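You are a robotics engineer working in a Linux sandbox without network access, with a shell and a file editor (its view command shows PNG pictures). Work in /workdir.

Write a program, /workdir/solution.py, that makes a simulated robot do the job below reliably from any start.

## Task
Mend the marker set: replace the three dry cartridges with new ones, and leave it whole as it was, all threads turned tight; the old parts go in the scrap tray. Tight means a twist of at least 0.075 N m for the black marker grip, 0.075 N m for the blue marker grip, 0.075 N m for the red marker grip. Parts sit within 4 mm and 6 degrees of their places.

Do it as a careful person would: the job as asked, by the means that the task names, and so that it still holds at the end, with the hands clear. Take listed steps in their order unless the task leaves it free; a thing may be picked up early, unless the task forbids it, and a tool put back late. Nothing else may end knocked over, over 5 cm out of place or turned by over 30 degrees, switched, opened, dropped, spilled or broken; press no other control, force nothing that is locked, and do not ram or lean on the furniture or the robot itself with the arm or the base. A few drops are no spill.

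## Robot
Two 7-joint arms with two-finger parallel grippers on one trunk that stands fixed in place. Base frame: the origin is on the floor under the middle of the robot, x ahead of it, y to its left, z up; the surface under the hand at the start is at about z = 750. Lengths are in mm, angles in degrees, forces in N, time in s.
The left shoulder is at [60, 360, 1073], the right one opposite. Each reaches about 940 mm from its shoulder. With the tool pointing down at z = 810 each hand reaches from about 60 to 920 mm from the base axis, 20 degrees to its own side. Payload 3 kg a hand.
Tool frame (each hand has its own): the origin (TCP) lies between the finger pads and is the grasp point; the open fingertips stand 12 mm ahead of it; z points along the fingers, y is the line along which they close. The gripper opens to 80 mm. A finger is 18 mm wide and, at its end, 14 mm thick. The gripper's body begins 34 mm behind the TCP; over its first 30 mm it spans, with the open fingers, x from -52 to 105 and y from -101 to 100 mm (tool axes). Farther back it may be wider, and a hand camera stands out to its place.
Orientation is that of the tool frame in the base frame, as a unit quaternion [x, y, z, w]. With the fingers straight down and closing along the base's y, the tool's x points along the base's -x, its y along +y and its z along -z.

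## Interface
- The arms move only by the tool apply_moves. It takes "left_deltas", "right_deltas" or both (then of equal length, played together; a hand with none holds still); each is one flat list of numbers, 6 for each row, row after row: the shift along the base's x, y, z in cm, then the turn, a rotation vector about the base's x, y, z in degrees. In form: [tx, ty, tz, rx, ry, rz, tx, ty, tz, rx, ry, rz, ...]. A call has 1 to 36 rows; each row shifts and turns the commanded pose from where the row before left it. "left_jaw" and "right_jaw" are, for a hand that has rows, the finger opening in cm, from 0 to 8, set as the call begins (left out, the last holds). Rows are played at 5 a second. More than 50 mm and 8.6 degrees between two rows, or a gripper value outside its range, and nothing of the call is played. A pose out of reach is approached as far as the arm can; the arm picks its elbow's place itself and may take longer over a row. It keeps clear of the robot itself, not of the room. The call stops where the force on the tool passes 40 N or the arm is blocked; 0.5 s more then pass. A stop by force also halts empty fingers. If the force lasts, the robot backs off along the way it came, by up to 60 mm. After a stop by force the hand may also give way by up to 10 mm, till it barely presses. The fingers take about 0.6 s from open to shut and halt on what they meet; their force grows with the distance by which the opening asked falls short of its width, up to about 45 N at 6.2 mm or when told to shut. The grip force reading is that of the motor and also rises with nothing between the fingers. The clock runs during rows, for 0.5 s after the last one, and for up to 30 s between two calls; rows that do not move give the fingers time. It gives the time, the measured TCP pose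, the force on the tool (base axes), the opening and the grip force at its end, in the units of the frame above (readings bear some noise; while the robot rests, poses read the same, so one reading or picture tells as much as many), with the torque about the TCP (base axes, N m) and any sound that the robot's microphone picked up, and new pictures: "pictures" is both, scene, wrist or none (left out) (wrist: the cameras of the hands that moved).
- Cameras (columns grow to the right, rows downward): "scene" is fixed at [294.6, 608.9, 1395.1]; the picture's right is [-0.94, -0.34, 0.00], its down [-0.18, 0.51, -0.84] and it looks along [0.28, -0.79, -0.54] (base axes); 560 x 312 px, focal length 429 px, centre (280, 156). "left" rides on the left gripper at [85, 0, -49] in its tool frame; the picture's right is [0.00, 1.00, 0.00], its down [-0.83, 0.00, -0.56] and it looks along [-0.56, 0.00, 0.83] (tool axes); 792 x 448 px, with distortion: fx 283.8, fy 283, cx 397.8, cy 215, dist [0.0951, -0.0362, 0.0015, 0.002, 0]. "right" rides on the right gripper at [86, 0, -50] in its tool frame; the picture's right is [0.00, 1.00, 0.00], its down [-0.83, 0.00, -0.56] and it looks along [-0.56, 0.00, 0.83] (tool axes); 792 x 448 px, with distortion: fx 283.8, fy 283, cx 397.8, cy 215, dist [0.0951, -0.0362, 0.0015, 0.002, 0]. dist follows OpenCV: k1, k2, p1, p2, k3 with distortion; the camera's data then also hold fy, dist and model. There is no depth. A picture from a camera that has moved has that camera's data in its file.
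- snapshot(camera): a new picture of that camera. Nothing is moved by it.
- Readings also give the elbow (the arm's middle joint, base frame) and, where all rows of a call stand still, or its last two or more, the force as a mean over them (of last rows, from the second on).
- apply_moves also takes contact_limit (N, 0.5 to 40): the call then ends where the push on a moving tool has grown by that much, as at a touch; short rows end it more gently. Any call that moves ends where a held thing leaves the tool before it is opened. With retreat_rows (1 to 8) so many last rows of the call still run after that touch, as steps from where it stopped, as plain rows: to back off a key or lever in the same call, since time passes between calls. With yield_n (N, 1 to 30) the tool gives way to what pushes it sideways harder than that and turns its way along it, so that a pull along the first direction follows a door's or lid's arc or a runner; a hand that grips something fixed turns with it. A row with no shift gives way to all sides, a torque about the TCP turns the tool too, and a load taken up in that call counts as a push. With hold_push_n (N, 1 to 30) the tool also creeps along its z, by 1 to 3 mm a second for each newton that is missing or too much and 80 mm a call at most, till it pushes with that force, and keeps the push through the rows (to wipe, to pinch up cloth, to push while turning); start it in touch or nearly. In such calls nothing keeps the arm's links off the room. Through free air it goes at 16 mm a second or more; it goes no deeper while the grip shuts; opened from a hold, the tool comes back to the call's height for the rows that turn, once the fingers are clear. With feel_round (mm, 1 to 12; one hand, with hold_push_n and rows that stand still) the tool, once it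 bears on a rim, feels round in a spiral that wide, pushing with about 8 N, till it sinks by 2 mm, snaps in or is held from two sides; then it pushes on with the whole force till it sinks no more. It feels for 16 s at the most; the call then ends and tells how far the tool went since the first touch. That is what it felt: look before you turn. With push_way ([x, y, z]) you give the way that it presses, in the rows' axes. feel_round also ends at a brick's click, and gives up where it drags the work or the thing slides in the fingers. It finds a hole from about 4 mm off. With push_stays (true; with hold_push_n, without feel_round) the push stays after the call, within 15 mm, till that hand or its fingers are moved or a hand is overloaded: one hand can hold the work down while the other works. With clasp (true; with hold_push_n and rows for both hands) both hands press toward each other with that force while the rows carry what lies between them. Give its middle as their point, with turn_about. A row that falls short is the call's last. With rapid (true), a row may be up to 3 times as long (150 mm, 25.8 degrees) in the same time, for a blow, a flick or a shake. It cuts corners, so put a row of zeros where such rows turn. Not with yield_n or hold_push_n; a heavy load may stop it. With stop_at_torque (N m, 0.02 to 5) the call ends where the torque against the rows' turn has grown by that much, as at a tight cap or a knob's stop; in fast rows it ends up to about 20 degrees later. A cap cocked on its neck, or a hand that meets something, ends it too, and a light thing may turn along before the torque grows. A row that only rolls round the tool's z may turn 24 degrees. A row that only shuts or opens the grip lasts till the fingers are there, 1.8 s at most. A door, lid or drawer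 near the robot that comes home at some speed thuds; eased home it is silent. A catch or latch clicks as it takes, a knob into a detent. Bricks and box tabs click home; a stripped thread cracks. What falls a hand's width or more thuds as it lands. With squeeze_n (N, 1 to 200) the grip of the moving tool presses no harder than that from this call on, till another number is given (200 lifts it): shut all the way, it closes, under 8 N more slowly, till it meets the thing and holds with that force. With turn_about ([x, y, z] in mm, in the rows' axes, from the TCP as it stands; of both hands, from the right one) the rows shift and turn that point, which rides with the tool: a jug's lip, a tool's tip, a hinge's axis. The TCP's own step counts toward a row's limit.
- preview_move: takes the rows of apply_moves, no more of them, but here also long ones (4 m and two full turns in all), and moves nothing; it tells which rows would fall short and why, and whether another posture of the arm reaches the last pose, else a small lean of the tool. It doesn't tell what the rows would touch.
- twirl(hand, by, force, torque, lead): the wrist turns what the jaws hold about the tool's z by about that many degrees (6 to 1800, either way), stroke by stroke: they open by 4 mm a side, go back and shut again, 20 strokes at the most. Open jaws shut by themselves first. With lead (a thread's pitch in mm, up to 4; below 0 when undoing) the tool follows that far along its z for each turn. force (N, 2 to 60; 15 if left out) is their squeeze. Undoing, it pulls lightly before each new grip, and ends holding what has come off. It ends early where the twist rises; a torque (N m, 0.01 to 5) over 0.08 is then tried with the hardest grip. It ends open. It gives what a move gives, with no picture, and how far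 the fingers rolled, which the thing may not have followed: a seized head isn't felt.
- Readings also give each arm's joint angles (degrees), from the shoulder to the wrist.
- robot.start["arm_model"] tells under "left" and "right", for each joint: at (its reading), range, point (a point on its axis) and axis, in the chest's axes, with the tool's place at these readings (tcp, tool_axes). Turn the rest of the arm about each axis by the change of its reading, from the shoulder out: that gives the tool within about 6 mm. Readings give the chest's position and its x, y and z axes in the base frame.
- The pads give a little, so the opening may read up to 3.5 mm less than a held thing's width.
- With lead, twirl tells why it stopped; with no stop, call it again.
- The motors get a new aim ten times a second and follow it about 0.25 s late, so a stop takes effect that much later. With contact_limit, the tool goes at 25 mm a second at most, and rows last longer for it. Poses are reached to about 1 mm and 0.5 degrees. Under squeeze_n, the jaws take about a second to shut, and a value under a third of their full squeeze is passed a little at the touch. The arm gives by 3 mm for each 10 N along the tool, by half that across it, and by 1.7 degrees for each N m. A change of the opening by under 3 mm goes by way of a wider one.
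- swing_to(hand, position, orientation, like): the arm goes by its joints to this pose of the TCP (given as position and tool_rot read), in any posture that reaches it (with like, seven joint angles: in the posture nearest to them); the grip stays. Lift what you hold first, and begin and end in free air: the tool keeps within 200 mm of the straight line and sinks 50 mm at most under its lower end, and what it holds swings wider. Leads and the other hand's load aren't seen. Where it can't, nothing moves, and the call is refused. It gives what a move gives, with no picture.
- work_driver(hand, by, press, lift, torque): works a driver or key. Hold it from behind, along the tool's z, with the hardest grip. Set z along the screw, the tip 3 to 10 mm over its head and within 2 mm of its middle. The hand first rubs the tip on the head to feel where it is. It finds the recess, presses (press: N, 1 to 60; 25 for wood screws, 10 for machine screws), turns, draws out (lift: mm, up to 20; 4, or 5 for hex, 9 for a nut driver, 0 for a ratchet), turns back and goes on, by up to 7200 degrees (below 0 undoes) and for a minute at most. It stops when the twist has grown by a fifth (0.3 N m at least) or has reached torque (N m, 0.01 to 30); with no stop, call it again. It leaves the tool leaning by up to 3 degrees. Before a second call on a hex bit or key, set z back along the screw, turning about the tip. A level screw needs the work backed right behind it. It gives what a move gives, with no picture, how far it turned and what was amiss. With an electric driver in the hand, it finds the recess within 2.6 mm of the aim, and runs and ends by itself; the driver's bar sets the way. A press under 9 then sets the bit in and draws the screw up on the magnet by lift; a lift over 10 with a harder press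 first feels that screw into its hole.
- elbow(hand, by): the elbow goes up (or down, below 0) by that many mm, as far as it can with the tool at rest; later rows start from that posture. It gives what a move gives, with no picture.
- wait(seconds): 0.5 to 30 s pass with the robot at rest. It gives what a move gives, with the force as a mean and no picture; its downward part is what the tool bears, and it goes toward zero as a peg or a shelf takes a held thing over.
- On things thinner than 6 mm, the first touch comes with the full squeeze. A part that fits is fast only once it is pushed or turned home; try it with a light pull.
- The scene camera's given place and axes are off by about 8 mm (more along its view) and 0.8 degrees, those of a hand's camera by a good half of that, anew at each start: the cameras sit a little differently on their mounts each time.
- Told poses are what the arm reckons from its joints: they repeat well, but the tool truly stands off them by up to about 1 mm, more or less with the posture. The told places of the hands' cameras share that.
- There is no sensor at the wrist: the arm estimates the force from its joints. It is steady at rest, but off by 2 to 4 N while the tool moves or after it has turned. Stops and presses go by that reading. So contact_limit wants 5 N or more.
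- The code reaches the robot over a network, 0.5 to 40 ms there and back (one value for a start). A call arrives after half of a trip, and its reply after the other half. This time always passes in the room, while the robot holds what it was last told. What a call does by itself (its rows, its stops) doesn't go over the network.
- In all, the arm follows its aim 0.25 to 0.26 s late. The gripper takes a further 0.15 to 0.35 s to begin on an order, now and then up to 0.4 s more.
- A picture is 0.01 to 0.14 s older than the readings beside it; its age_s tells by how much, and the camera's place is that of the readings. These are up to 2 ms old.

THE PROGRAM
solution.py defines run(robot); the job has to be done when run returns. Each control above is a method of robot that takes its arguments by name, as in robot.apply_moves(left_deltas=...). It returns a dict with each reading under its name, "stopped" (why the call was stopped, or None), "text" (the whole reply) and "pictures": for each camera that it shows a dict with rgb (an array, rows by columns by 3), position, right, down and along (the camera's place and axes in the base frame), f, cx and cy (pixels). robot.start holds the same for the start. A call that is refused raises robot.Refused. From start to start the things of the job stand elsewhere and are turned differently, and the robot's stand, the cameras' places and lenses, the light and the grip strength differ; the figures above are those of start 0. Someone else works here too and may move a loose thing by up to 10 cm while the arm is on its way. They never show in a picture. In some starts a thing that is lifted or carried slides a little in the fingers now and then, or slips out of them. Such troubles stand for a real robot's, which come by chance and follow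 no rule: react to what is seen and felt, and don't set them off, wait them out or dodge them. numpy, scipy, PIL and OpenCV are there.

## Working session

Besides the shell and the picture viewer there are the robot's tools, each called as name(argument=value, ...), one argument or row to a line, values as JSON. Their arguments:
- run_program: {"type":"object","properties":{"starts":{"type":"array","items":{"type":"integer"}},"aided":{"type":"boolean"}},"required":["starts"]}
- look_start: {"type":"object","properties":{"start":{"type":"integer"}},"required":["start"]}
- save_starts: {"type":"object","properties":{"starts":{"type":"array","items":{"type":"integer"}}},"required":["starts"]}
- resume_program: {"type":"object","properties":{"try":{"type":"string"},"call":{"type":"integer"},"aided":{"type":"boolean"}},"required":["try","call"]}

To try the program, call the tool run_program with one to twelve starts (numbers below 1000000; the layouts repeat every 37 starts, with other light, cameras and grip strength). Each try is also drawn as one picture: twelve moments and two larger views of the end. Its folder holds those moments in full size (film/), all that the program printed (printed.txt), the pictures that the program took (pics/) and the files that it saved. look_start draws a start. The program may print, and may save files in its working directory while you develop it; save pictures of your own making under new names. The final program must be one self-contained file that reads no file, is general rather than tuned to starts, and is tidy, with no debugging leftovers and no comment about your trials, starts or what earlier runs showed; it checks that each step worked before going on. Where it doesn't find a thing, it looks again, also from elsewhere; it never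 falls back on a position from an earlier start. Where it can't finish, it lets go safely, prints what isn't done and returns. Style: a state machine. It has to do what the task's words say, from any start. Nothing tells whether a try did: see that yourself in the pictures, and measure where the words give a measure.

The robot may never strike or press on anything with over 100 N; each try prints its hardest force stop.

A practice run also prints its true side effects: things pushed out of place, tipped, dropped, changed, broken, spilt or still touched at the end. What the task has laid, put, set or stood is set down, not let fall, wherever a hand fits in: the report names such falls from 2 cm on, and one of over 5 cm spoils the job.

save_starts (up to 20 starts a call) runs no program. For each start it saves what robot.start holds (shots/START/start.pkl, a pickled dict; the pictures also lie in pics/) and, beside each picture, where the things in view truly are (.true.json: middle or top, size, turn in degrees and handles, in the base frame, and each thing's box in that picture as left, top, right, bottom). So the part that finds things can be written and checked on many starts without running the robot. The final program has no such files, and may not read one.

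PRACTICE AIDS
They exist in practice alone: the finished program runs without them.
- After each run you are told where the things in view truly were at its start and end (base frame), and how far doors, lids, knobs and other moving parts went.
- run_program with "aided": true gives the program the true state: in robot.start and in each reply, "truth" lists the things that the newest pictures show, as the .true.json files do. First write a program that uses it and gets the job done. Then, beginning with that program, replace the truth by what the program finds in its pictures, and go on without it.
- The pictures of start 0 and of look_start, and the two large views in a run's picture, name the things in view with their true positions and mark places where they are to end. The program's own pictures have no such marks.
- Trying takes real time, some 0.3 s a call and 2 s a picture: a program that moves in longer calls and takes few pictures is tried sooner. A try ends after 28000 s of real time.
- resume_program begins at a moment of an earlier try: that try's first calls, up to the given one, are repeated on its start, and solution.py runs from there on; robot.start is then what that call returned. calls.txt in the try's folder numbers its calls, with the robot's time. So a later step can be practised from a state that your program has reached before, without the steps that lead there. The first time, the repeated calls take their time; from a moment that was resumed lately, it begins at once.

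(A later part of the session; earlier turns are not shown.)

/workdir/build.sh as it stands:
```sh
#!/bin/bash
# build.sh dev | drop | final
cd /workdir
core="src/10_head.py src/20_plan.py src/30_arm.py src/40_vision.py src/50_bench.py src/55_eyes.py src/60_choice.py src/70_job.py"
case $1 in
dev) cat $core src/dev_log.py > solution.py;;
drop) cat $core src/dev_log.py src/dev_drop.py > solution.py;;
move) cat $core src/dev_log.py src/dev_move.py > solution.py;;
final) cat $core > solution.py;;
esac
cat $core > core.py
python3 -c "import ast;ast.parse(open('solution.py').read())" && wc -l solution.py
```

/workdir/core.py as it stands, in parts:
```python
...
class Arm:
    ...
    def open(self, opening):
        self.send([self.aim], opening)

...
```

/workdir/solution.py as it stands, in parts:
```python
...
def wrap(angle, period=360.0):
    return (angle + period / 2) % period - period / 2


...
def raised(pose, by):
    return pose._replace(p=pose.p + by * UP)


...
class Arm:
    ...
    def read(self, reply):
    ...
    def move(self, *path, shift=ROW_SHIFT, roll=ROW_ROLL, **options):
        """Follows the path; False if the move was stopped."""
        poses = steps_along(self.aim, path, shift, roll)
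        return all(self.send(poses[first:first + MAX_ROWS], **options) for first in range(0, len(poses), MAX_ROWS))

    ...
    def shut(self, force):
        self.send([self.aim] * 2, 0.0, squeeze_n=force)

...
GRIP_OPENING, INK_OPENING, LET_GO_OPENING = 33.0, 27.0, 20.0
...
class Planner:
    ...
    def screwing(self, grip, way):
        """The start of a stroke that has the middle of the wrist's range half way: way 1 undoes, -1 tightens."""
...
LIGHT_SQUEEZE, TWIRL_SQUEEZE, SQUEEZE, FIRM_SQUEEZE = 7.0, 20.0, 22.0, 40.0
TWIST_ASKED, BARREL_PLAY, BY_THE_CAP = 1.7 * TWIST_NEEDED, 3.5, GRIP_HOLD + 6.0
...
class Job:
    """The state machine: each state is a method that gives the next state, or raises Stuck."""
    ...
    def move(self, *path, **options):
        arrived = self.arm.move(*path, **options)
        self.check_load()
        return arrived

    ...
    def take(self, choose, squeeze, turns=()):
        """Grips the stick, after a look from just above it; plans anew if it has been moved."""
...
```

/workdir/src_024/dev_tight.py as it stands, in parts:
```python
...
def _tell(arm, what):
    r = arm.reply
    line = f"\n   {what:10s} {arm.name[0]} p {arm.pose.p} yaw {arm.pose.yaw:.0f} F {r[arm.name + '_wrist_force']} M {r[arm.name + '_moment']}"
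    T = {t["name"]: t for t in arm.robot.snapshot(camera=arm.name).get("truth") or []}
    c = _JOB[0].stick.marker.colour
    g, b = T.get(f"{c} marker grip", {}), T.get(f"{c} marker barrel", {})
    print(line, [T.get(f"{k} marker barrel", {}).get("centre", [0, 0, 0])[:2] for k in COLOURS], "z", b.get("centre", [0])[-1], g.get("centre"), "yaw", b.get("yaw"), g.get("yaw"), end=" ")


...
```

run_program(
  starts=[73,124,137,149,151,153,155,157,159,163,165,167],
)

```text
start 73: the program ran to its end; ended at 693 s after 417 calls; force stops 0; side effects: none; picture: runs/028_start73/film.png
truly, at the start (base frame, mm): black marker barrel middle [679.0, -47.0, 792.0], turned -90.0 degrees; ink cartridge middle [766.0, -89.0, 802.0], turned -114.0 degrees; blue marker barrel middle [679.0, -105.0, 792.0], turned -90.0 degrees; ink cartridge middle [801.0, -10.0, 802.0], turned -114.0 degrees; red marker barrel middle [679.0, -163.0, 792.0], turned -90.0 degrees; ink cartridge middle [784.0, -50.0, 802.0], turned -114.0 degrees; black marker grip middle [679.0, -47.0, 854.0], turned -90.0 degrees; black marker cap middle [679.0, -47.0, 876.0], turned -90.0 degrees; blue marker grip middle [679.0, -105.0, 854.0], turned -90.0 degrees; blue marker cap middle [679.0, -105.0, 876.0], turned -90.0 degrees; red marker grip middle [679.0, -163.0, 854.0], turned -90.0 degrees; red marker cap middle [679.0, -163.0, 876.0], turned -90.0 degrees; scrap tray top [789.0, -252.0, 754.0], turned -91.0 degrees; scrap tray middle [789.0, -252.0, 761.0], turned -91.0 degrees; refill holder middle [675.0, -105.0, 767.0], turned -90.0 degrees
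truly, at the end (base frame, mm): black marker barrel middle [679.0, -47.0, 792.0], turned -90.0 degrees; ink cartridge middle [679.0, -48.0, 806.0], turned -104.0 degrees; blue marker barrel middle [679.0, -106.0, 792.0], turned -89.0 degrees; ink cartridge middle [678.0, -106.0, 806.0], turned 18.0 degrees; red marker barrel middle [679.0, -163.0, 792.0], turned -90.0 degrees; ink cartridge middle [679.0, -163.0, 806.0], turned -143.0 degrees; black marker grip middle [679.0, -47.0, 854.0], turned -145.0 degrees; black marker cap middle [679.0, -47.0, 876.0], turned -145.0 degrees; blue marker grip middle [679.0, -106.0, 854.0], turned 175.0 degrees; blue marker cap middle [679.0, -106.0, 876.0], turned 175.0 degrees; red marker grip middle [679.0, -163.0, 854.0], turned 174.0 degrees; red marker cap middle [679.0, -163.0, 876.0], turned 174.0 degrees; dry cartridge middle [783.0, -250.0, 760.0], turned 180.0 degrees; dry cartridge middle [763.0, -248.0, 760.0], turned 179.0 degrees; dry cartridge middle [810.0, -249.0, 760.0], turned -179.0 degrees; scrap tray top [789.0, -251.0, 754.0], turned -91.0 degrees
red marker: mended
blue marker: mended
black marker: mended

start 124: the program ran to its end; ended at 765 s after 467 calls; force stops 0; side effects: none; picture: runs/028_start124/film.png
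truly, at the start (base frame, mm): black marker barrel middle [579.0, 53.0, 792.0], turned -90.0 degrees; ink cartridge middle [656.0, 7.0, 802.0], turned -83.0 degrees; blue marker barrel middle [579.0, -5.0, 792.0], turned -90.0 degrees; ink cartridge middle [646.0, 93.0, 802.0], turned -83.0 degrees; red marker barrel middle [579.0, -63.0, 792.0], turned -90.0 degrees; ink cartridge middle [651.0, 50.0, 802.0], turned -83.0 degrees; black marker grip middle [579.0, 53.0, 854.0], turned -90.0 degrees; black marker cap middle [579.0, 53.0, 876.0], turned -90.0 degrees; blue marker grip middle [579.0, -5.0, 854.0], turned -90.0 degrees; blue marker cap middle [579.0, -5.0, 876.0], turned -90.0 degrees; red marker grip middle [579.0, -63.0, 854.0], turned -90.0 degrees; red marker cap middle [579.0, -63.0, 876.0], turned -90.0 degrees; scrap tray top [663.0, -187.0, 754.0], turned -100.0 degrees; cartridge holder middle [665.0, 52.0, 765.0], turned -83.0 degrees; refill holder middle [575.0, -5.0, 767.0], turned -90.0 degrees; scrap tray middle [663.0, -187.0, 761.0], turned -100.0 degrees
truly, at the end (base frame, mm): black marker barrel middle [579.0, 53.0, 792.0], turned -90.0 degrees; blue marker barrel middle [579.0, -5.0, 792.0], turned -90.0 degrees; red marker barrel middle [579.0, -63.0, 792.0], turned -89.0 degrees; ink cartridge middle [579.0, -62.0, 806.0], turned -147.0 degrees; black marker grip middle [580.0, 53.0, 854.0], turned -109.0 degrees; black marker cap middle [580.0, 53.0, 876.0], turned -109.0 degrees; blue marker grip middle [579.0, -5.0, 854.0], turned 150.0 degrees; blue marker cap middle [579.0, -5.0, 876.0], turned 150.0 degrees; red marker grip middle [579.0, -63.0, 854.0], turned 63.0 degrees; red marker cap middle [579.0, -63.0,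 876.0], turned 63.0 degrees; dry cartridge middle [653.0, -185.0, 760.0], turned -10.0 degrees; dry cartridge middle [673.0, -187.0, 760.0], turned 170.0 degrees; dry cartridge middle [690.0, -189.0, 760.0], turned 170.0 degrees; scrap tray top [663.0, -188.0, 754.0], turned -100.0 degrees; scrap tray middle [663.0, -188.0, 761.0], turned -100.0 degrees
truly, parts that move: pen tin lid turns from 0 (shut) to 172 (open) degrees: -0 at the start, -0 to -0 on the way, -0 at the end
fetch: the new red cartridge has slipped out of the fingers
fetch: the new red cartridge has slipped out of the fingers
red marker: mended
blue marker: mended
black marker: mended

start 137: the program ran to its end; ended at 694 s after 418 calls; force stops 0; side effects: none; picture: runs/028_start137/film.png
truly, at the start (base frame, mm): black marker barrel middle [729.0, 53.0, 792.0], turned -90.0 degrees; ink cartridge middle [814.0, 57.0, 802.0], turned -78.0 degrees; blue marker barrel middle [729.0, -5.0, 792.0], turned -90.0 degrees; ink cartridge middle [795.0, 141.0, 802.0], turned -78.0 degrees; red marker barrel middle [729.0, -63.0, 792.0], turned -90.0 degrees; ink cartridge middle [805.0, 99.0, 802.0], turned -78.0 degrees; black marker grip middle [729.0, 53.0, 854.0], turned -90.0 degrees; black marker cap middle [729.0, 53.0, 876.0], turned -90.0 degrees; blue marker grip middle [729.0, -5.0, 854.0], turned -90.0 degrees; blue marker cap middle [729.0, -5.0, 876.0], turned -90.0 degrees; red marker grip middle [729.0, -63.0, 854.0], turned -90.0 degrees; red marker cap middle [729.0, -63.0, 876.0], turned -90.0 degrees; scrap tray top [813.0, -174.0, 754.0], turned -90.0 degrees; refill holder middle [725.0, -5.0, 767.0], turned -90.0 degrees; cartridge holder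 middle [818.0, 102.0, 765.0], turned -78.0 degrees; scrap tray middle [813.0, -174.0, 761.0], turned -90.0 degrees
truly, at the end (base frame, mm): black marker barrel middle [729.0, 53.0, 792.0], turned -88.0 degrees; blue marker barrel middle [729.0, -5.0, 792.0], turned -88.0 degrees; ink cartridge middle [729.0, -6.0, 806.0], turned -78.0 degrees; red marker barrel middle [729.0, -63.0, 792.0], turned -89.0 degrees; ink cartridge middle [729.0, -63.0, 806.0], turned -87.0 degrees; black marker grip middle [729.0, 53.0, 854.0], turned -64.0 degrees; black marker cap middle [729.0, 53.0, 876.0], turned -64.0 degrees; blue marker grip middle [729.0, -5.0, 854.0], turned 128.0 degrees; blue marker cap middle [729.0, -5.0, 876.0], turned 128.0 degrees; red marker grip middle [729.0, -63.0, 854.0], turned 170.0 degrees; red marker cap middle [729.0, -63.0, 876.0], turned 170.0 degrees; dry cartridge middle [804.0, -172.0, 760.0], turned 179.0 degrees; dry cartridge middle [785.0, -170.0, 760.0], turned -180.0 degrees; dry cartridge middle [836.0, -178.0, 760.0], turned 164.0 degrees; scrap tray top [812.0, -174.0, 754.0], turned -90.0 degrees
red marker: mended
blue marker: mended
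black marker: mended

start 149: the program ran to its end; ended at 689 s after 414 calls; force stops 0; side effects: none; picture: runs/028_start149/film.png
truly, at the start (base frame, mm): black marker barrel middle [729.0, 103.0, 792.0], turned -90.0 degrees; ink cartridge middle [803.0, 62.0, 802.0], turned -104.0 degrees; blue marker barrel middle [729.0, 45.0, 792.0], turned -90.0 degrees; ink cartridge middle [823.0, 146.0, 802.0], turned -104.0 degrees; red marker barrel middle [729.0, -13.0, 792.0], turned -90.0 degrees; ink cartridge middle [813.0, 104.0, 802.0], turned -104.0 degrees; black marker grip middle [729.0, 103.0, 854.0], turned -90.0 degrees; black marker cap middle [729.0, 103.0, 876.0], turned -90.0 degrees; blue marker grip middle [729.0, 45.0, 854.0], turned -90.0 degrees; blue marker cap middle [729.0, 45.0, 876.0], turned -90.0 degrees; red marker grip middle [729.0, -13.0, 854.0], turned -90.0 degrees; red marker cap middle [729.0, -13.0, 876.0], turned -90.0 degrees; scrap tray top [864.0, -56.0, 754.0], turned -89.0 degrees
truly, at the end (base frame, mm): black marker barrel middle [729.0, 103.0, 792.0], turned -89.0 degrees; blue marker barrel middle [729.0, 45.0, 792.0], turned -90.0 degrees; red marker barrel middle [729.0, -13.0, 792.0], turned -91.0 degrees; ink cartridge middle [729.0, -13.0, 806.0], turned -118.0 degrees; black marker grip middle [729.0, 103.0, 854.0], turned -69.0 degrees; black marker cap middle [729.0, 103.0, 876.0], turned -69.0 degrees; blue marker grip middle [729.0, 45.0, 854.0], turned -173.0 degrees; blue marker cap middle [729.0, 45.0, 876.0], turned -173.0 degrees; red marker grip middle [729.0, -13.0, 854.0], turned 160.0 degrees; red marker cap middle [729.0, -13.0, 876.0], turned 160.0 degrees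; dry cartridge middle [862.0, -54.0, 760.0], turned -31.0 degrees; dry cartridge middle [852.0, -44.0, 760.0], turned 150.0 degrees; dry cartridge middle [879.0, -63.0, 760.0], turned 150.0 degrees; scrap tray top [864.0, -56.0, 754.0], turned -89.0 degrees
red marker: mended
blue marker: mended
black marker: mended

start 151: the program ran to its end; ended at 700 s after 419 calls; force stops 0; side effects: none; picture: runs/028_start151/film.png
truly, at the start (base frame, mm): black marker barrel middle [679.0, 3.0, 792.0], turned -90.0 degrees; ink cartridge middle [789.0, -9.0, 802.0], turned -97.0 degrees; blue marker barrel middle [679.0, -55.0, 792.0], turned -90.0 degrees; ink cartridge middle [800.0, 76.0, 802.0], turned -97.0 degrees; red marker barrel middle [679.0, -113.0, 792.0], turned -90.0 degrees; ink cartridge middle [795.0, 34.0, 802.0], turned -97.0 degrees; black marker grip middle [679.0, 3.0, 854.0], turned -90.0 degrees; black marker cap middle [679.0, 3.0, 876.0], turned -90.0 degrees; blue marker grip middle [679.0, -55.0, 854.0], turned -90.0 degrees; blue marker cap middle [679.0, -55.0, 876.0], turned -90.0 degrees; red marker grip middle [679.0, -113.0, 854.0], turned -90.0 degrees; red marker cap middle [679.0, -113.0, 876.0], turned -90.0 degrees; scrap tray top [685.0, -249.0, 754.0], turned -92.0 degrees; scrap tray middle [685.0, -249.0, 761.0], turned -92.0 degrees; refill holder middle [675.0, -55.0, 767.0], turned -90.0 degrees; cartridge holder middle [809.0, 32.0, 765.0], turned -97.0 degrees
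truly, at the end (base frame, mm): black marker barrel middle [679.0, 3.0, 792.0], turned -89.0 degrees; blue marker barrel middle [678.0, -55.0, 792.0], turned -91.0 degrees; ink cartridge middle [678.0, -55.0, 806.0], turned -76.0 degrees; red marker barrel middle [677.0, -113.0, 792.0], turned -90.0 degrees; ink cartridge middle [677.0, -113.0, 806.0], turned -116.0 degrees; black marker grip middle [679.0, 3.0, 854.0], turned -109.0 degrees; black marker cap middle [679.0, 3.0, 876.0], turned -109.0 degrees; blue marker grip middle [678.0, -55.0, 854.0], turned 48.0 degrees; blue marker cap middle [678.0, -55.0, 876.0], turned 48.0 degrees; red marker grip middle [677.0, -113.0, 854.0], turned 138.0 degrees; red marker cap middle [677.0, -113.0, 876.0], turned 138.0 degrees; dry cartridge middle [693.0, -244.0, 760.0], turned 177.0 degrees; dry cartridge middle [711.0, -247.0, 760.0], turned 179.0 degrees; dry cartridge middle [658.0, -243.0, 760.0], turned 178.0 degrees; scrap tray top [686.0, -246.0, 754.0], turned -92.0 degrees; scrap tray middle [686.0, -246.0, 761.0], turned -92.0 degrees
red marker: mended
blue marker: mended
black marker: mended

start 153: the program ran to its end; ended at 683 s after 421 calls; force stops 0; side effects: none; picture: runs/028_start153/film.png
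truly, at the start (base frame, mm): black marker barrel middle [679.0, 3.0, 792.0], turned -90.0 degrees; ink cartridge middle [800.0, 5.0, 802.0], turned -69.0 degrees; blue marker barrel middle [679.0, -55.0, 792.0], turned -90.0 degrees; ink cartridge middle [770.0, 85.0, 802.0], turned -69.0 degrees; red marker barrel middle [679.0, -113.0, 792.0], turned -90.0 degrees; ink cartridge middle [785.0, 45.0, 802.0], turned -69.0 degrees; black marker grip middle [679.0, 3.0, 854.0], turned -90.0 degrees; black marker cap middle [679.0, 3.0, 876.0], turned -90.0 degrees; blue marker grip middle [679.0, -55.0, 854.0], turned -90.0 degrees; blue marker cap middle [679.0, -55.0, 876.0], turned -90.0 degrees; red marker grip middle [679.0, -113.0, 854.0], turned -90.0 degrees; red marker cap middle [679.0, -113.0, 876.0], turned -90.0 degrees; scrap tray top [690.0, -232.0, 754.0], turned -93.0 degrees; scrap tray middle [690.0, -232.0, 761.0], turned -93.0 degrees; cartridge holder middle [798.0, 50.0, 765.0], turned -69.0 degrees
truly, at the end (base frame, mm): black marker barrel middle [679.0, 3.0, 792.0], turned -86.0 degrees; blue marker barrel middle [679.0, -55.0, 792.0], turned -89.0 degrees; ink cartridge middle [679.0, -55.0, 806.0], turned -79.0 degrees; red marker barrel middle [679.0, -113.0, 792.0], turned -90.0 degrees; ink cartridge middle [679.0, -114.0, 806.0], turned -91.0 degrees; black marker grip middle [679.0, 3.0, 854.0], turned -23.0 degrees; black marker cap middle [679.0, 3.0, 876.0], turned -23.0 degrees; blue marker grip middle [679.0, -55.0, 854.0], turned 81.0 degrees; blue marker cap middle [679.0, -55.0, 876.0], turned 81.0 degrees; red marker grip middle [679.0, -113.0, 854.0], turned 166.0 degrees; red marker cap middle [679.0, -113.0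, 876.0], turned 166.0 degrees; dry cartridge middle [699.0, -230.0, 760.0], turned 179.0 degrees; dry cartridge middle [665.0, -234.0, 760.0], turned -168.0 degrees; dry cartridge middle [719.0, -230.0, 760.0], turned 178.0 degrees; scrap tray top [690.0, -232.0, 754.0], turned -93.0 degrees; scrap tray middle [690.0, -232.0, 761.0], turned -93.0 degrees
red marker: mended
blue marker: mended
black marker: mended

start 155: the program ran to its end; ended at 726 s after 424 calls; force stops 0; side effects: none; picture: runs/028_start155/film.png
truly, at the start (base frame, mm): black marker barrel middle [629.0, 103.0, 792.0], turned -90.0 degrees; ink cartridge middle [728.0, 88.0, 802.0], turned -85.0 degrees; blue marker barrel middle [629.0, 45.0, 792.0], turned -90.0 degrees; ink cartridge middle [721.0, 174.0, 802.0], turned -85.0 degrees; red marker barrel middle [629.0, -13.0, 792.0], turned -90.0 degrees; ink cartridge middle [725.0, 131.0, 802.0], turned -85.0 degrees; black marker grip middle [629.0, 103.0, 854.0], turned -90.0 degrees; black marker cap middle [629.0, 103.0, 876.0], turned -90.0 degrees; blue marker grip middle [629.0, 45.0, 854.0], turned -90.0 degrees; blue marker cap middle [629.0, 45.0, 876.0], turned -90.0 degrees; red marker grip middle [629.0, -13.0, 854.0], turned -90.0 degrees; red marker cap middle [629.0, -13.0, 876.0], turned -90.0 degrees; scrap tray top [732.0, -37.0, 754.0], turned -90.0 degrees; cartridge holder middle [739.0, 132.0, 765.0], turned -85.0 degrees; scrap tray middle [732.0, -37.0, 761.0], turned -90.0 degrees; refill holder middle [625.0, 45.0, 767.0], turned -90.0 degrees
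truly, at the end (base frame, mm): black marker barrel middle [629.0, 103.0, 792.0], turned -89.0 degrees; blue marker barrel middle [629.0, 44.0, 792.0], turned -90.0 degrees; red marker barrel middle [629.0, -13.0, 792.0], turned -90.0 degrees; ink cartridge middle [629.0, -13.0, 806.0], turned -96.0 degrees; black marker grip middle [629.0, 103.0, 854.0], turned -103.0 degrees; black marker cap middle [629.0, 103.0, 876.0], turned -103.0 degrees; blue marker grip middle [629.0, 44.0, 854.0], turned -86.0 degrees; blue marker cap middle [629.0, 44.0, 876.0], turned -86.0 degrees; red marker grip middle [629.0, -13.0, 854.0], turned -99.0 degrees; red marker cap middle [629.0, -13.0, 876.0], turned -99.0 degrees; dry cartridge middle [721.0, -35.0, 760.0], turned 179.0 degrees; dry cartridge middle [741.0, -35.0, 760.0], turned -180.0 degrees; dry cartridge middle [763.0, -34.0, 760.0], turned -177.0 degrees; scrap tray top [732.0, -36.0, 754.0], turned -90.0 degrees; pen tin lid middle [825.0, 520.0, 626.0], turned to -0.0 degrees (shut 0.0, open 172.0)
truly, parts that move: pen tin lid turns from 0 (shut) to 172 (open) degrees: -0 at the start, -0 to -0 on the way, -0 at the end
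red marker: mended
blue marker: mended
black marker: mended

start 157: the program ran to its end; ended at 721 s after 429 calls; force stops 0; side effects: none; picture: runs/028_start157/film.png
truly, at the start (base frame, mm): black marker barrel middle [729.0, 53.0, 792.0], turned -90.0 degrees; ink cartridge middle [845.0, 29.0, 802.0], turned -56.0 degrees; blue marker barrel middle [729.0, -5.0, 792.0], turned -90.0 degrees; ink cartridge middle [797.0, 100.0, 802.0], turned -56.0 degrees; red marker barrel middle [729.0, -63.0, 792.0], turned -90.0 degrees; ink cartridge middle [821.0, 65.0, 802.0], turned -56.0 degrees; black marker grip middle [729.0, 53.0, 854.0], turned -90.0 degrees; black marker cap middle [729.0, 53.0, 876.0], turned -90.0 degrees; blue marker grip middle [729.0, -5.0, 854.0], turned -90.0 degrees; blue marker cap middle [729.0, -5.0, 876.0], turned -90.0 degrees; red marker grip middle [729.0, -63.0, 854.0], turned -90.0 degrees; red marker cap middle [729.0, -63.0, 876.0], turned -90.0 degrees; scrap tray top [782.0, -173.0, 754.0], turned -90.0 degrees; scrap tray middle [782.0, -173.0, 761.0], turned -90.0 degrees; refill holder middle [725.0, -5.0, 767.0], turned -90.0 degrees; cartridge holder middle [832.0, 72.0, 765.0], turned -56.0 degrees
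truly, at the end (base frame, mm): black marker barrel middle [729.0, 53.0, 792.0], turned -89.0 degrees; blue marker barrel middle [729.0, -5.0, 792.0], turned -89.0 degrees; ink cartridge middle [729.0, -5.0, 806.0], turned -56.0 degrees; red marker barrel middle [729.0, -63.0, 792.0], turned -91.0 degrees; ink cartridge middle [729.0, -63.0, 806.0], turned -67.0 degrees; black marker grip middle [729.0, 53.0, 854.0], turned -63.0 degrees; black marker cap middle [729.0, 53.0, 876.0], turned -63.0 degrees; blue marker grip middle [729.0, -5.0, 854.0], turned 158.0 degrees; blue marker cap middle [729.0, -5.0, 876.0], turned 158.0 degrees; red marker grip middle [729.0, -63.0, 854.0], turned 164.0 degrees; red marker cap middle [729.0, -63.0, 876.0], turned 164.0 degrees; dry cartridge middle [772.0, -170.0, 760.0], turned 179.0 degrees; dry cartridge middle [792.0, -171.0, 760.0], turned 180.0 degrees; dry cartridge middle [754.0, -168.0, 760.0], turned 178.0 degrees; scrap tray top [782.0, -173.0, 754.0], turned -90.0 degrees
fetch: the new blue cartridge has slipped out of the fingers
red marker: mended
blue marker: mended
black marker: mended

start 159: the program ran to its end; ended at 699 s after 414 calls; force stops 0; side effects: none; picture: runs/028_start159/film.png
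truly, at the start (base frame, mm): black marker barrel middle [729.0, 103.0, 792.0], turned -90.0 degrees; ink cartridge middle [796.0, 84.0, 802.0], turned -89.0 degrees; blue marker barrel middle [729.0, 45.0, 792.0], turned -90.0 degrees; ink cartridge middle [795.0, 170.0, 802.0], turned -89.0 degrees; red marker barrel middle [729.0, -13.0, 792.0], turned -90.0 degrees; ink cartridge middle [796.0, 127.0, 802.0], turned -89.0 degrees; black marker grip middle [729.0, 103.0, 854.0], turned -90.0 degrees; black marker cap middle [729.0, 103.0, 876.0], turned -90.0 degrees; blue marker grip middle [729.0, 45.0, 854.0], turned -90.0 degrees; blue marker cap middle [729.0, 45.0, 876.0], turned -90.0 degrees; red marker grip middle [729.0, -13.0, 854.0], turned -90.0 degrees; red marker cap middle [729.0, -13.0, 876.0], turned -90.0 degrees; scrap tray top [835.0, -116.0, 754.0], turned -90.0 degrees; refill holder middle [725.0, 45.0, 767.0], turned -90.0 degrees; cartridge holder middle [810.0, 128.0, 765.0], turned -89.0 degrees; scrap tray middle [835.0, -116.0, 761.0], turned -90.0 degrees
truly, at the end (base frame, mm): black marker barrel middle [729.0, 103.0, 792.0], turned -91.0 degrees; blue marker barrel middle [729.0, 45.0, 792.0], turned -91.0 degrees; red marker barrel middle [729.0, -13.0, 792.0], turned -89.0 degrees; ink cartridge middle [728.0, -13.0, 806.0], turned -101.0 degrees; black marker grip middle [729.0, 103.0, 854.0], turned -70.0 degrees; black marker cap middle [729.0, 103.0, 876.0], turned -70.0 degrees; blue marker grip middle [729.0, 45.0, 854.0], turned -169.0 degrees; blue marker cap middle [729.0, 45.0, 876.0], turned -169.0 degrees; red marker grip middle [729.0, -13.0, 854.0], turned -18.0 degrees; red marker cap middle [729.0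, -13.0, 876.0], turned -18.0 degrees; dry cartridge middle [835.0, -113.0, 760.0], turned 152.0 degrees; dry cartridge middle [849.0, -120.0, 760.0], turned 150.0 degrees; dry cartridge middle [812.0, -106.0, 760.0], turned 165.0 degrees; scrap tray top [836.0, -116.0, 754.0], turned -90.0 degrees
red marker: mended
blue marker: mended
black marker: mended

start 163: the program ran to its end; ended at 723 s after 435 calls; force stops 0; side effects: none; picture: runs/028_start163/film.png
truly, at the start (base frame, mm): black marker barrel middle [629.0, 3.0, 792.0], turned -90.0 degrees; ink cartridge middle [766.0, 0.0, 802.0], turned -77.0 degrees; blue marker barrel middle [629.0, -55.0, 792.0], turned -90.0 degrees; ink cartridge middle [747.0, 83.0, 802.0], turned -77.0 degrees; red marker barrel middle [629.0, -113.0, 792.0], turned -90.0 degrees; ink cartridge middle [756.0, 42.0, 802.0], turned -77.0 degrees; black marker grip middle [629.0, 3.0, 854.0], turned -90.0 degrees; black marker cap middle [629.0, 3.0, 876.0], turned -90.0 degrees; blue marker grip middle [629.0, -55.0, 854.0], turned -90.0 degrees; blue marker cap middle [629.0, -55.0, 876.0], turned -90.0 degrees; red marker grip middle [629.0, -113.0, 854.0], turned -90.0 degrees; red marker cap middle [629.0, -113.0, 876.0], turned -90.0 degrees; scrap tray top [738.0, -208.0, 754.0], turned -90.0 degrees; refill holder middle [625.0, -55.0, 767.0], turned -90.0 degrees; cartridge holder middle [770.0, 45.0, 765.0], turned -77.0 degrees; scrap tray middle [738.0, -208.0, 761.0], turned -90.0 degrees
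truly, at the end (base frame, mm): black marker barrel middle [629.0, 3.0, 792.0], turned -88.0 degrees; blue marker barrel middle [629.0, -55.0, 792.0], turned -89.0 degrees; red marker barrel middle [629.0, -113.0, 792.0], turned -90.0 degrees; ink cartridge middle [628.0, -112.0, 806.0], turned -104.0 degrees; black marker grip middle [629.0, 3.0, 854.0], turned -105.0 degrees; black marker cap middle [629.0, 3.0, 876.0], turned -105.0 degrees; blue marker grip middle [629.0, -55.0, 854.0], turned 90.0 degrees; blue marker cap middle [629.0, -55.0, 876.0], turned 90.0 degrees; red marker grip middle [629.0, -113.0, 854.0], turned 90.0 degrees; red marker cap middle [629.0, -113.0, 876.0], turned 90.0 degrees; dry cartridge middle [725.0, -205.0, 760.0], turned -179.0 degrees; dry cartridge middle [742.0, -204.0, 760.0], turned -179.0 degrees; dry cartridge middle [766.0, -204.0, 760.0], turned -180.0 degrees; scrap tray top [738.0, -207.0, 754.0], turned -90.0 degrees; scrap tray middle [738.0, -207.0, 761.0], turned -90.0 degrees
truly, parts that move: pen tin lid turns from 0 (shut) to 172 (open) degrees: -0 at the start, -0 to -0 on the way, -0 at the end
red marker: mended
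blue marker: mended
black marker: mended

start 165: the program ran to its end; ended at 730 s after 423 calls; force stops 0; side effects: none; picture: runs/028_start165/film.png
truly, at the start (base frame, mm): black marker barrel middle [679.0, 53.0, 792.0], turned -90.0 degrees; ink cartridge middle [784.0, 43.0, 802.0], turned -114.0 degrees; blue marker barrel middle [679.0, -5.0, 792.0], turned -90.0 degrees; ink cartridge middle [818.0, 122.0, 802.0], turned -114.0 degrees; red marker barrel middle [679.0, -63.0, 792.0], turned -90.0 degrees; ink cartridge middle [801.0, 83.0, 802.0], turned -114.0 degrees; black marker grip middle [679.0, 53.0, 854.0], turned -90.0 degrees; black marker cap middle [679.0, 53.0, 876.0], turned -90.0 degrees; blue marker grip middle [679.0, -5.0, 854.0], turned -90.0 degrees; blue marker cap middle [679.0, -5.0, 876.0], turned -90.0 degrees; red marker grip middle [679.0, -63.0, 854.0], turned -90.0 degrees; red marker cap middle [679.0, -63.0, 876.0], turned -90.0 degrees; scrap tray top [785.0, -143.0, 754.0], turned -76.0 degrees; refill holder middle [675.0, -5.0, 767.0], turned -90.0 degrees; cartridge holder middle [814.0, 77.0, 765.0], turned -114.0 degrees
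truly, at the end (base frame, mm): black marker barrel middle [679.0, 52.0, 792.0], turned -92.0 degrees; blue marker barrel middle [677.0, -5.0, 792.0], turned -89.0 degrees; red marker barrel middle [676.0, -64.0, 792.0], turned -90.0 degrees; ink cartridge middle [676.0, -64.0, 806.0], turned -125.0 degrees; black marker grip middle [679.0, 52.0, 854.0], turned -116.0 degrees; black marker cap middle [679.0, 52.0, 876.0], turned -116.0 degrees; blue marker grip middle [677.0, -6.0, 854.0], turned 55.0 degrees; blue marker cap middle [677.0, -6.0, 876.0], turned 55.0 degrees; red marker grip middle [676.0, -64.0, 854.0], turned 84.0 degrees; red marker cap middle [676.0, -64.0, 876.0], turned 84.0 degrees; dry cartridge middle [773.0, -144.0, 760.0], turned -168.0 degrees; dry cartridge middle [793.0, -139.0, 760.0], turned -165.0 degrees; dry cartridge middle [811.0, -132.0, 760.0], turned -166.0 degrees; scrap tray top [785.0, -142.0, 754.0], turned -76.0 degrees
red marker: mended
blue marker: mended
black marker: mended

start 167: the program ran to its end; ended at 671 s after 414 calls; force stops 0; side effects: none; picture: runs/028_start167/film.png
truly, at the start (base frame, mm): black marker barrel middle [729.0, 153.0, 792.0], turned -90.0 degrees; ink cartridge middle [843.0, 147.0, 802.0], turned -77.0 degrees; blue marker barrel middle [729.0, 95.0, 792.0], turned -90.0 degrees; ink cartridge middle [824.0, 231.0, 802.0], turned -77.0 degrees; red marker barrel middle [729.0, 37.0, 792.0], turned -90.0 degrees; ink cartridge middle [834.0, 189.0, 802.0], turned -77.0 degrees; black marker grip middle [729.0, 153.0, 854.0], turned -90.0 degrees; black marker cap middle [729.0, 153.0, 876.0], turned -90.0 degrees; blue marker grip middle [729.0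, 95.0, 854.0], turned -90.0 degrees; blue marker cap middle [729.0, 95.0, 876.0], turned -90.0 degrees; red marker grip middle [729.0, 37.0, 854.0], turned -90.0 degrees; red marker cap middle [729.0, 37.0, 876.0], turned -90.0 degrees; scrap tray top [838.0, -47.0, 754.0], turned -83.0 degrees; scrap tray middle [838.0, -47.0, 761.0], turned -83.0 degrees; refill holder middle [725.0, 95.0, 767.0], turned -90.0 degrees; cartridge holder middle [847.0, 192.0, 765.0], turned -77.0 degrees
truly, at the end (base frame, mm): black marker barrel middle [729.0, 153.0, 792.0], turned -90.0 degrees; blue marker barrel middle [729.0, 95.0, 792.0], turned -90.0 degrees; red marker barrel middle [728.0, 37.0, 792.0], turned -89.0 degrees; black marker grip middle [729.0, 153.0, 854.0], turned -70.0 degrees; black marker cap middle [729.0, 153.0, 876.0], turned -70.0 degrees; blue marker grip middle [729.0, 95.0, 854.0], turned -173.0 degrees; blue marker cap middle [729.0, 95.0, 876.0], turned -173.0 degrees; red marker grip middle [728.0, 37.0, 854.0], turned -143.0 degrees; red marker cap middle [728.0, 37.0, 876.0], turned -143.0 degrees; dry cartridge middle [834.0, -43.0, 760.0], turned -23.0 degrees; dry cartridge middle [825.0, -33.0, 760.0], turned 157.0 degrees; dry cartridge middle [851.0, -52.0, 760.0], turned 159.0 degrees; scrap tray top [838.0, -47.0, 754.0], turned -83.0 degrees
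red marker: mended
blue marker: mended
black marker: mended
```

```bash
cd /workdir && ls runs/028_start124/film && python3 - <<'EOF'
import cv2,glob,numpy as np
im=cv2.imread('runs/028_start124/film.png'); print(im.shape)
EOF
```

```text
00_0s.png
01_42s.png
02_65s.png
03_107s.png
04_134s.png
05_191s.png
06_238s.png
07_330s.png
08_409s.png
09_564s.png
10_660s.png
11_765s.png
(1000, 1280, 3)
```

View /workdir/runs/028_start124/film.png

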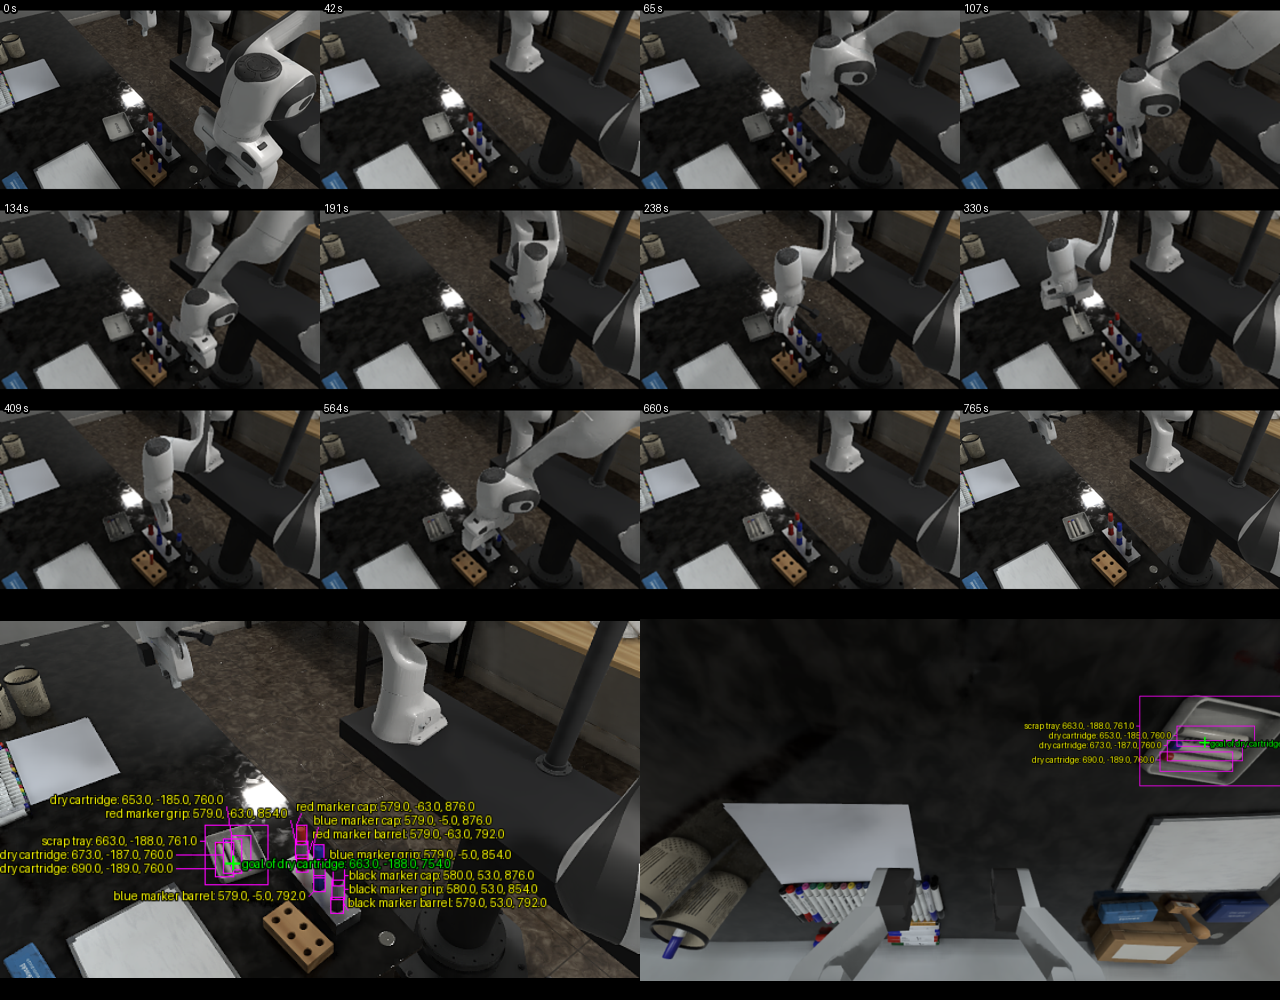

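```bash
cd /workdir && cat > t_ends.py <<'EOF'
import cv2,glob,json,os,sys,re,numpy as np
def proj(d,p):
    C=np.stack([d[k] for k in('right','down','along')],-1); x,y,z=(np.array(p)-d['position'])@C
    return np.array([d['cx']+d['f']*x/z,d['cy']+d['fy']*y/z])
tiles=[];tiles2=[]
for run in sorted(glob.glob(f'runs/{sys.argv[1]}_*'),key=lambda r:int(r.split('start')[1])):
    fs=[f for f in sorted(glob.glob(run+'/pics/*.png')) if 'scene' not in f]
    def tile(f,W=530):
        im=cv2.rotate(cv2.imread(f),cv2.ROTATE_180); im=(255*(im/255.)**0.7).astype(np.uint8)
        im=cv2.resize(im[60:,60:732],(W,int(388*W/672)),interpolation=cv2.INTER_AREA)
        cv2.putText(im,run.split('start')[1]+' '+os.path.basename(f)[:5],(4,18),0,0.6,(0,255,255),2); return im
    tiles.append(tile(fs[-1]))
    calls=[l.split() for l in open(run+'/calls.txt')]
    # the picture before the first grip goes back on: three pictures of the first tighten, one of the fit, one of the fetch, then the insert's
    tw=[i for i,c in enumerate(calls) if c[-1]=='twirl']
    nums=[int(os.path.basename(f)[:3]) for f in fs]
    tiles2.append(tile(fs[-3-6*3-1+int(sys.argv[2]) if len(sys.argv)>2 else -22]))
for T,n in((tiles,'a'),(tiles2,'b')):
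    while len(T)%3: T.append(T[0]*0)
    cv2.imwrite(f'v/{n}.png',np.vstack([np.hstack(T[i:i+3]) for i in range(0,len(T),3)]))
EOF
python3 t_ends.py 028
```

```text
(no output)
```

View /workdir/v/a.png

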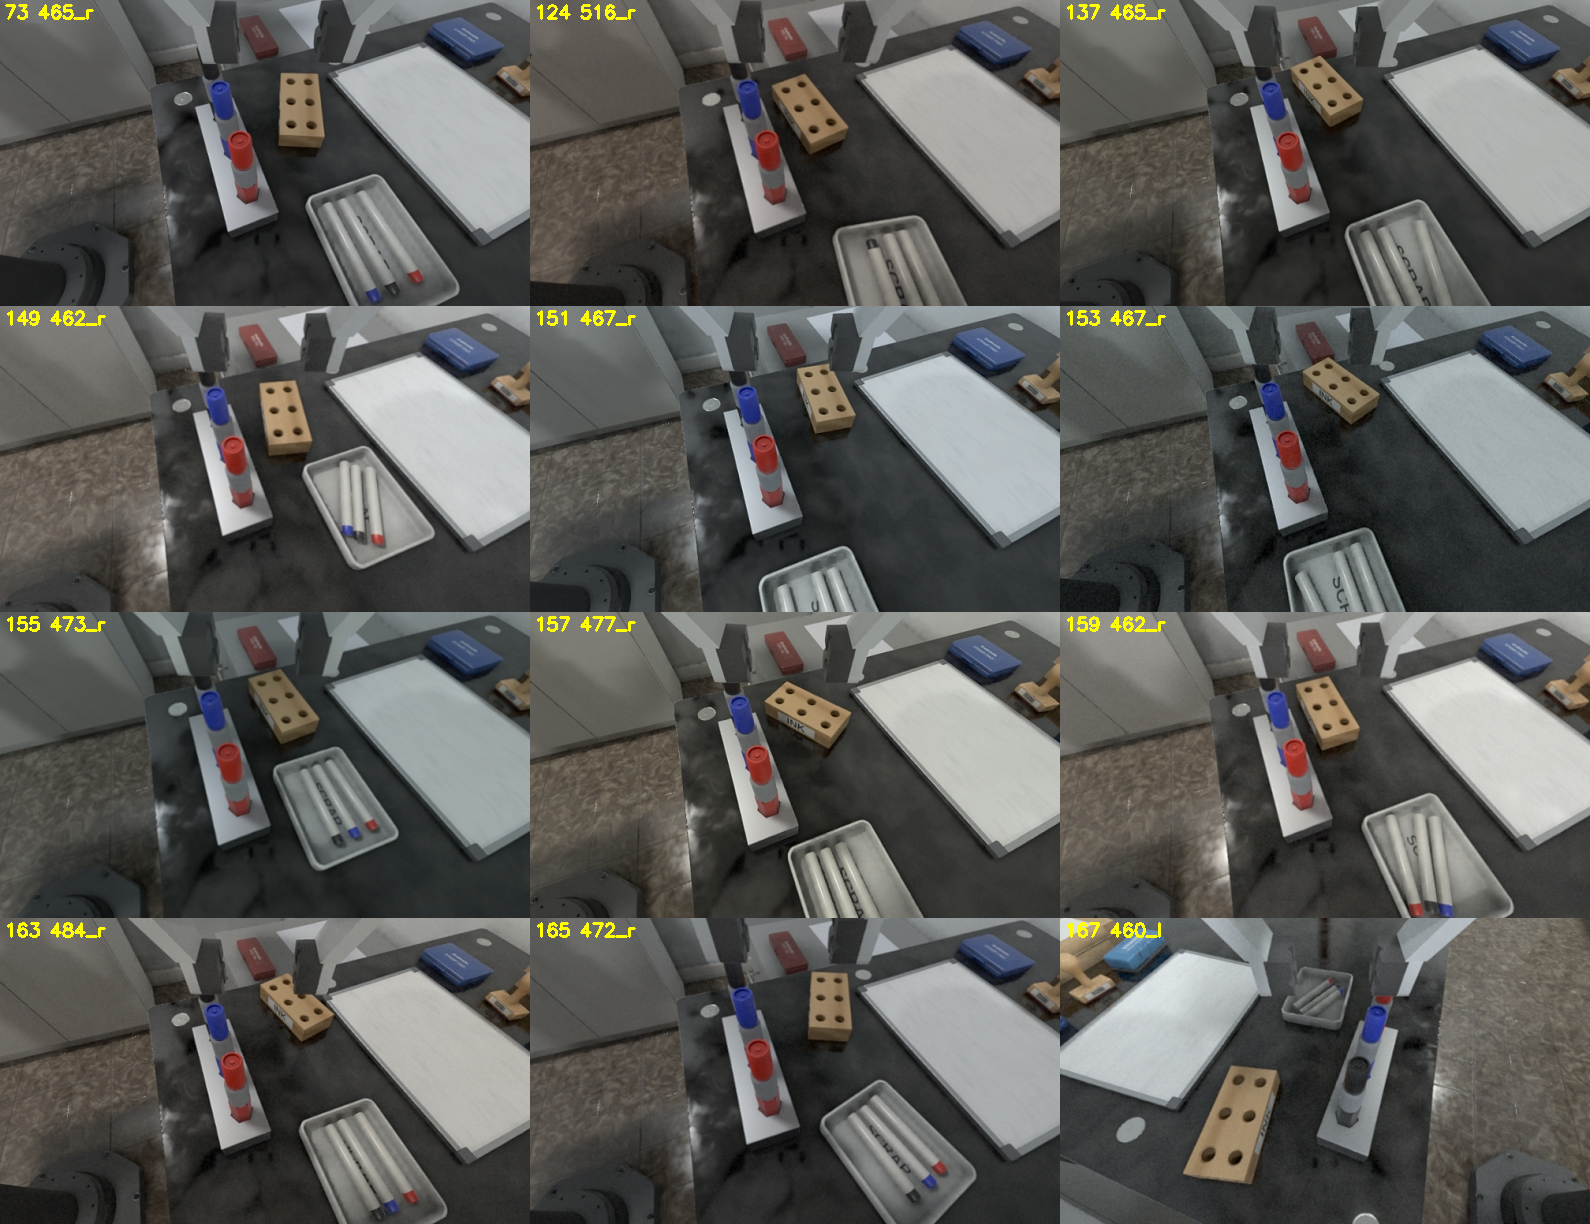

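View /workdir/v/b.png

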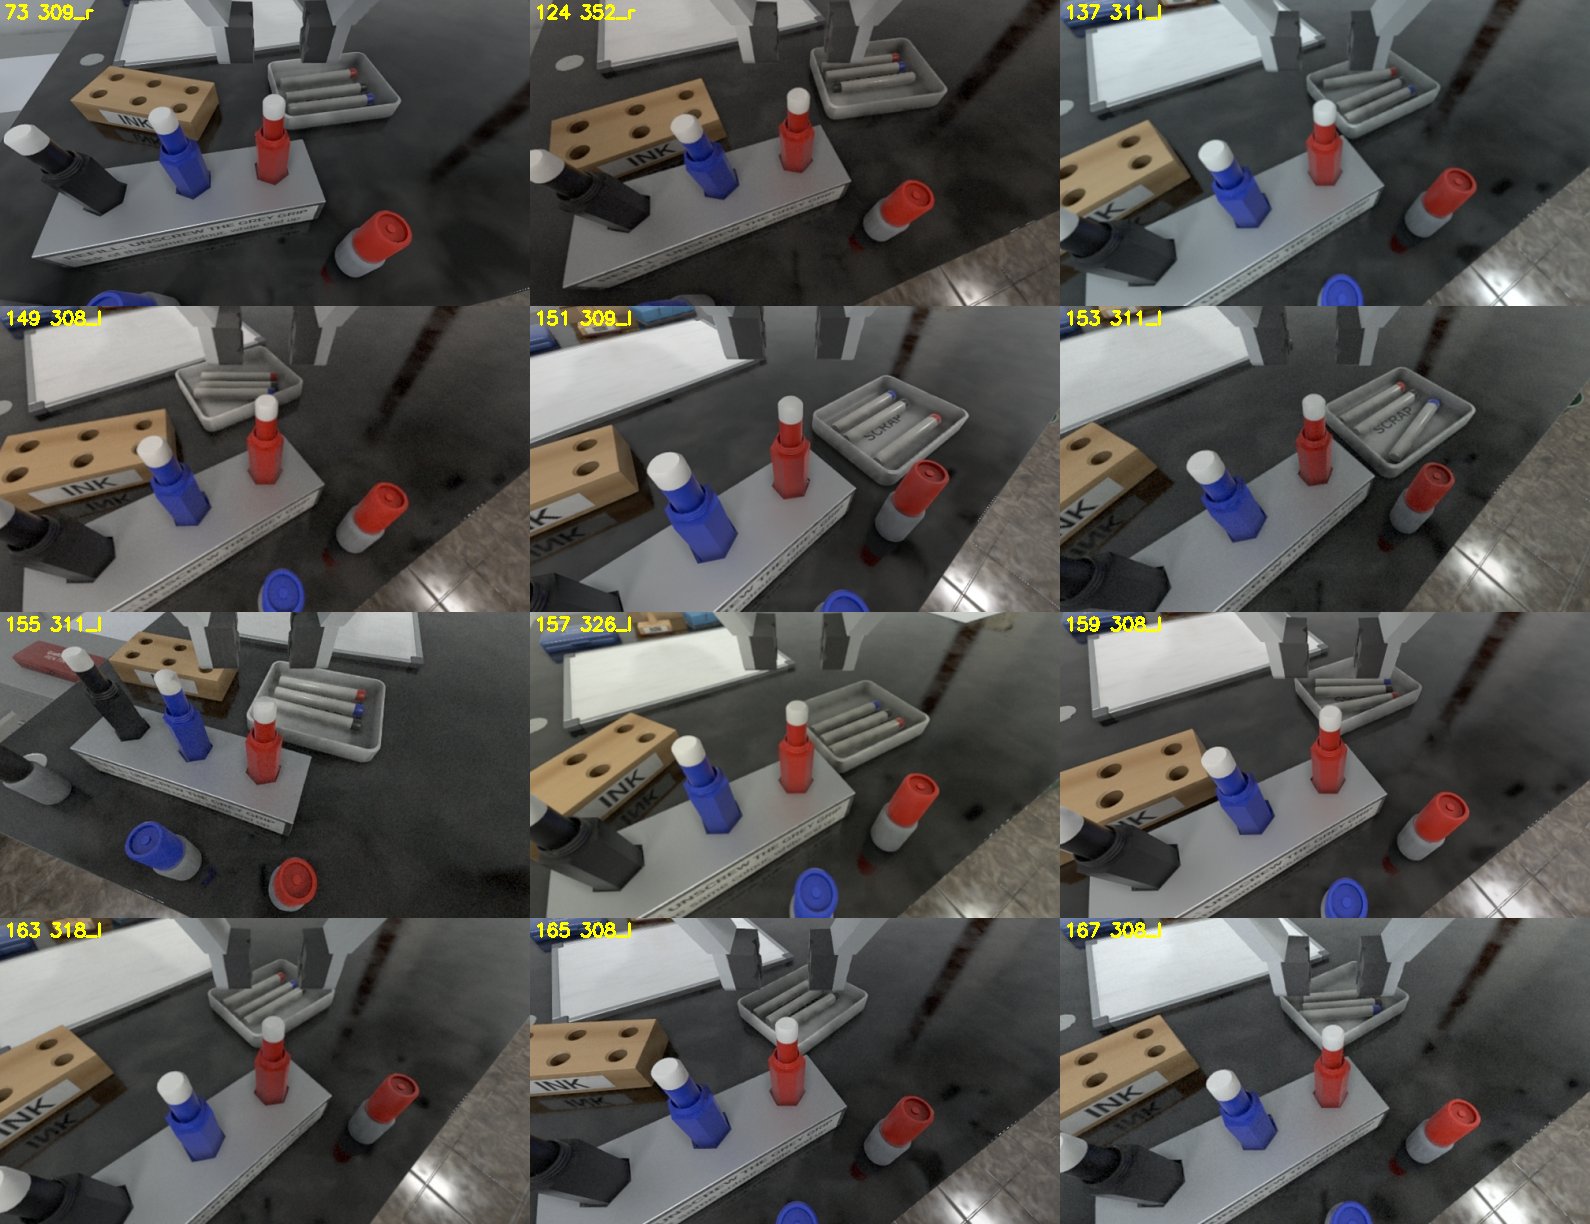

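```bash
cd /workdir && cat > src/exp_pair.py <<'EOF'


_RESULT = {}


def _ladder(self, when):
    raw = self.robot._r
    for marker in self.bench.markers:
        grip, c = marker.grip, marker.colour
        self.stick = grip
        self.take(lambda: self.plan.screwing(grip, 1), 5.0, turns=(120.0, 240.0))
        arm, first = self.arm, self.arm.aim

        def rel():
            T = {t["name"]: t for t in raw.snapshot(camera=arm.name).get("truth") or []}
            return wrap(T[f"{c} marker grip"]["yaw"] - T[f"{c} marker barrel"]["yaw"])

        r0, out, yaw = rel(), [], 8.0
        for F in (6, 8, 9.5, 11, 12.5, 14, 16, 18, 22, 30):
            arm.shut(F)
            yaw += 12.0
            arm.move(first._replace(yaw=first.yaw + yaw), roll=6.0)
            r = wrap(rel() - r0)
            out.append(f"{F}:{r:.0f}")
            if abs(r) > 5:
                break
        _RESULT.setdefault(c, []).append(f"{when} {arm.name[0]} " + " ".join(out))
        arm.shut(SQUEEZE)
        arm.move(first._replace(yaw=arm.aim.yaw - 45.0))
        arm.shut(LIGHT_SQUEEZE)
        arm.move(arm.aim._replace(yaw=arm.aim.yaw + BARREL_PLAY))
        arm.open(GRIP_OPENING)
        self.move(raised(arm.aim, 60.0))
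    self.stick = None


_survey, _inspect, _report = Job.survey, Job.inspect, Job.report


def survey(self):
    state = _survey(self)
    _ladder(self, "found")
    return state


def inspect(self):
    _ladder(self, "after")
    return _inspect(self)


def report(self):
    print("\n" * 3 + "." * 1500)
    _report(self)
    for c, lines in _RESULT.items():
        print(c, " | ".join(lines))


Job.survey, Job.inspect, Job.report = survey, inspect, report
EOF
sed -i 's/print("\\n" \* 3 + "." \* 1500)/print()/' src/exp_pair.py && ./build.sh dev && cat src/exp_pair.py >> solution.py && python3 -c "import ast;ast.parse(open('solution.py').read())"
```

```text
1880 solution.py
```

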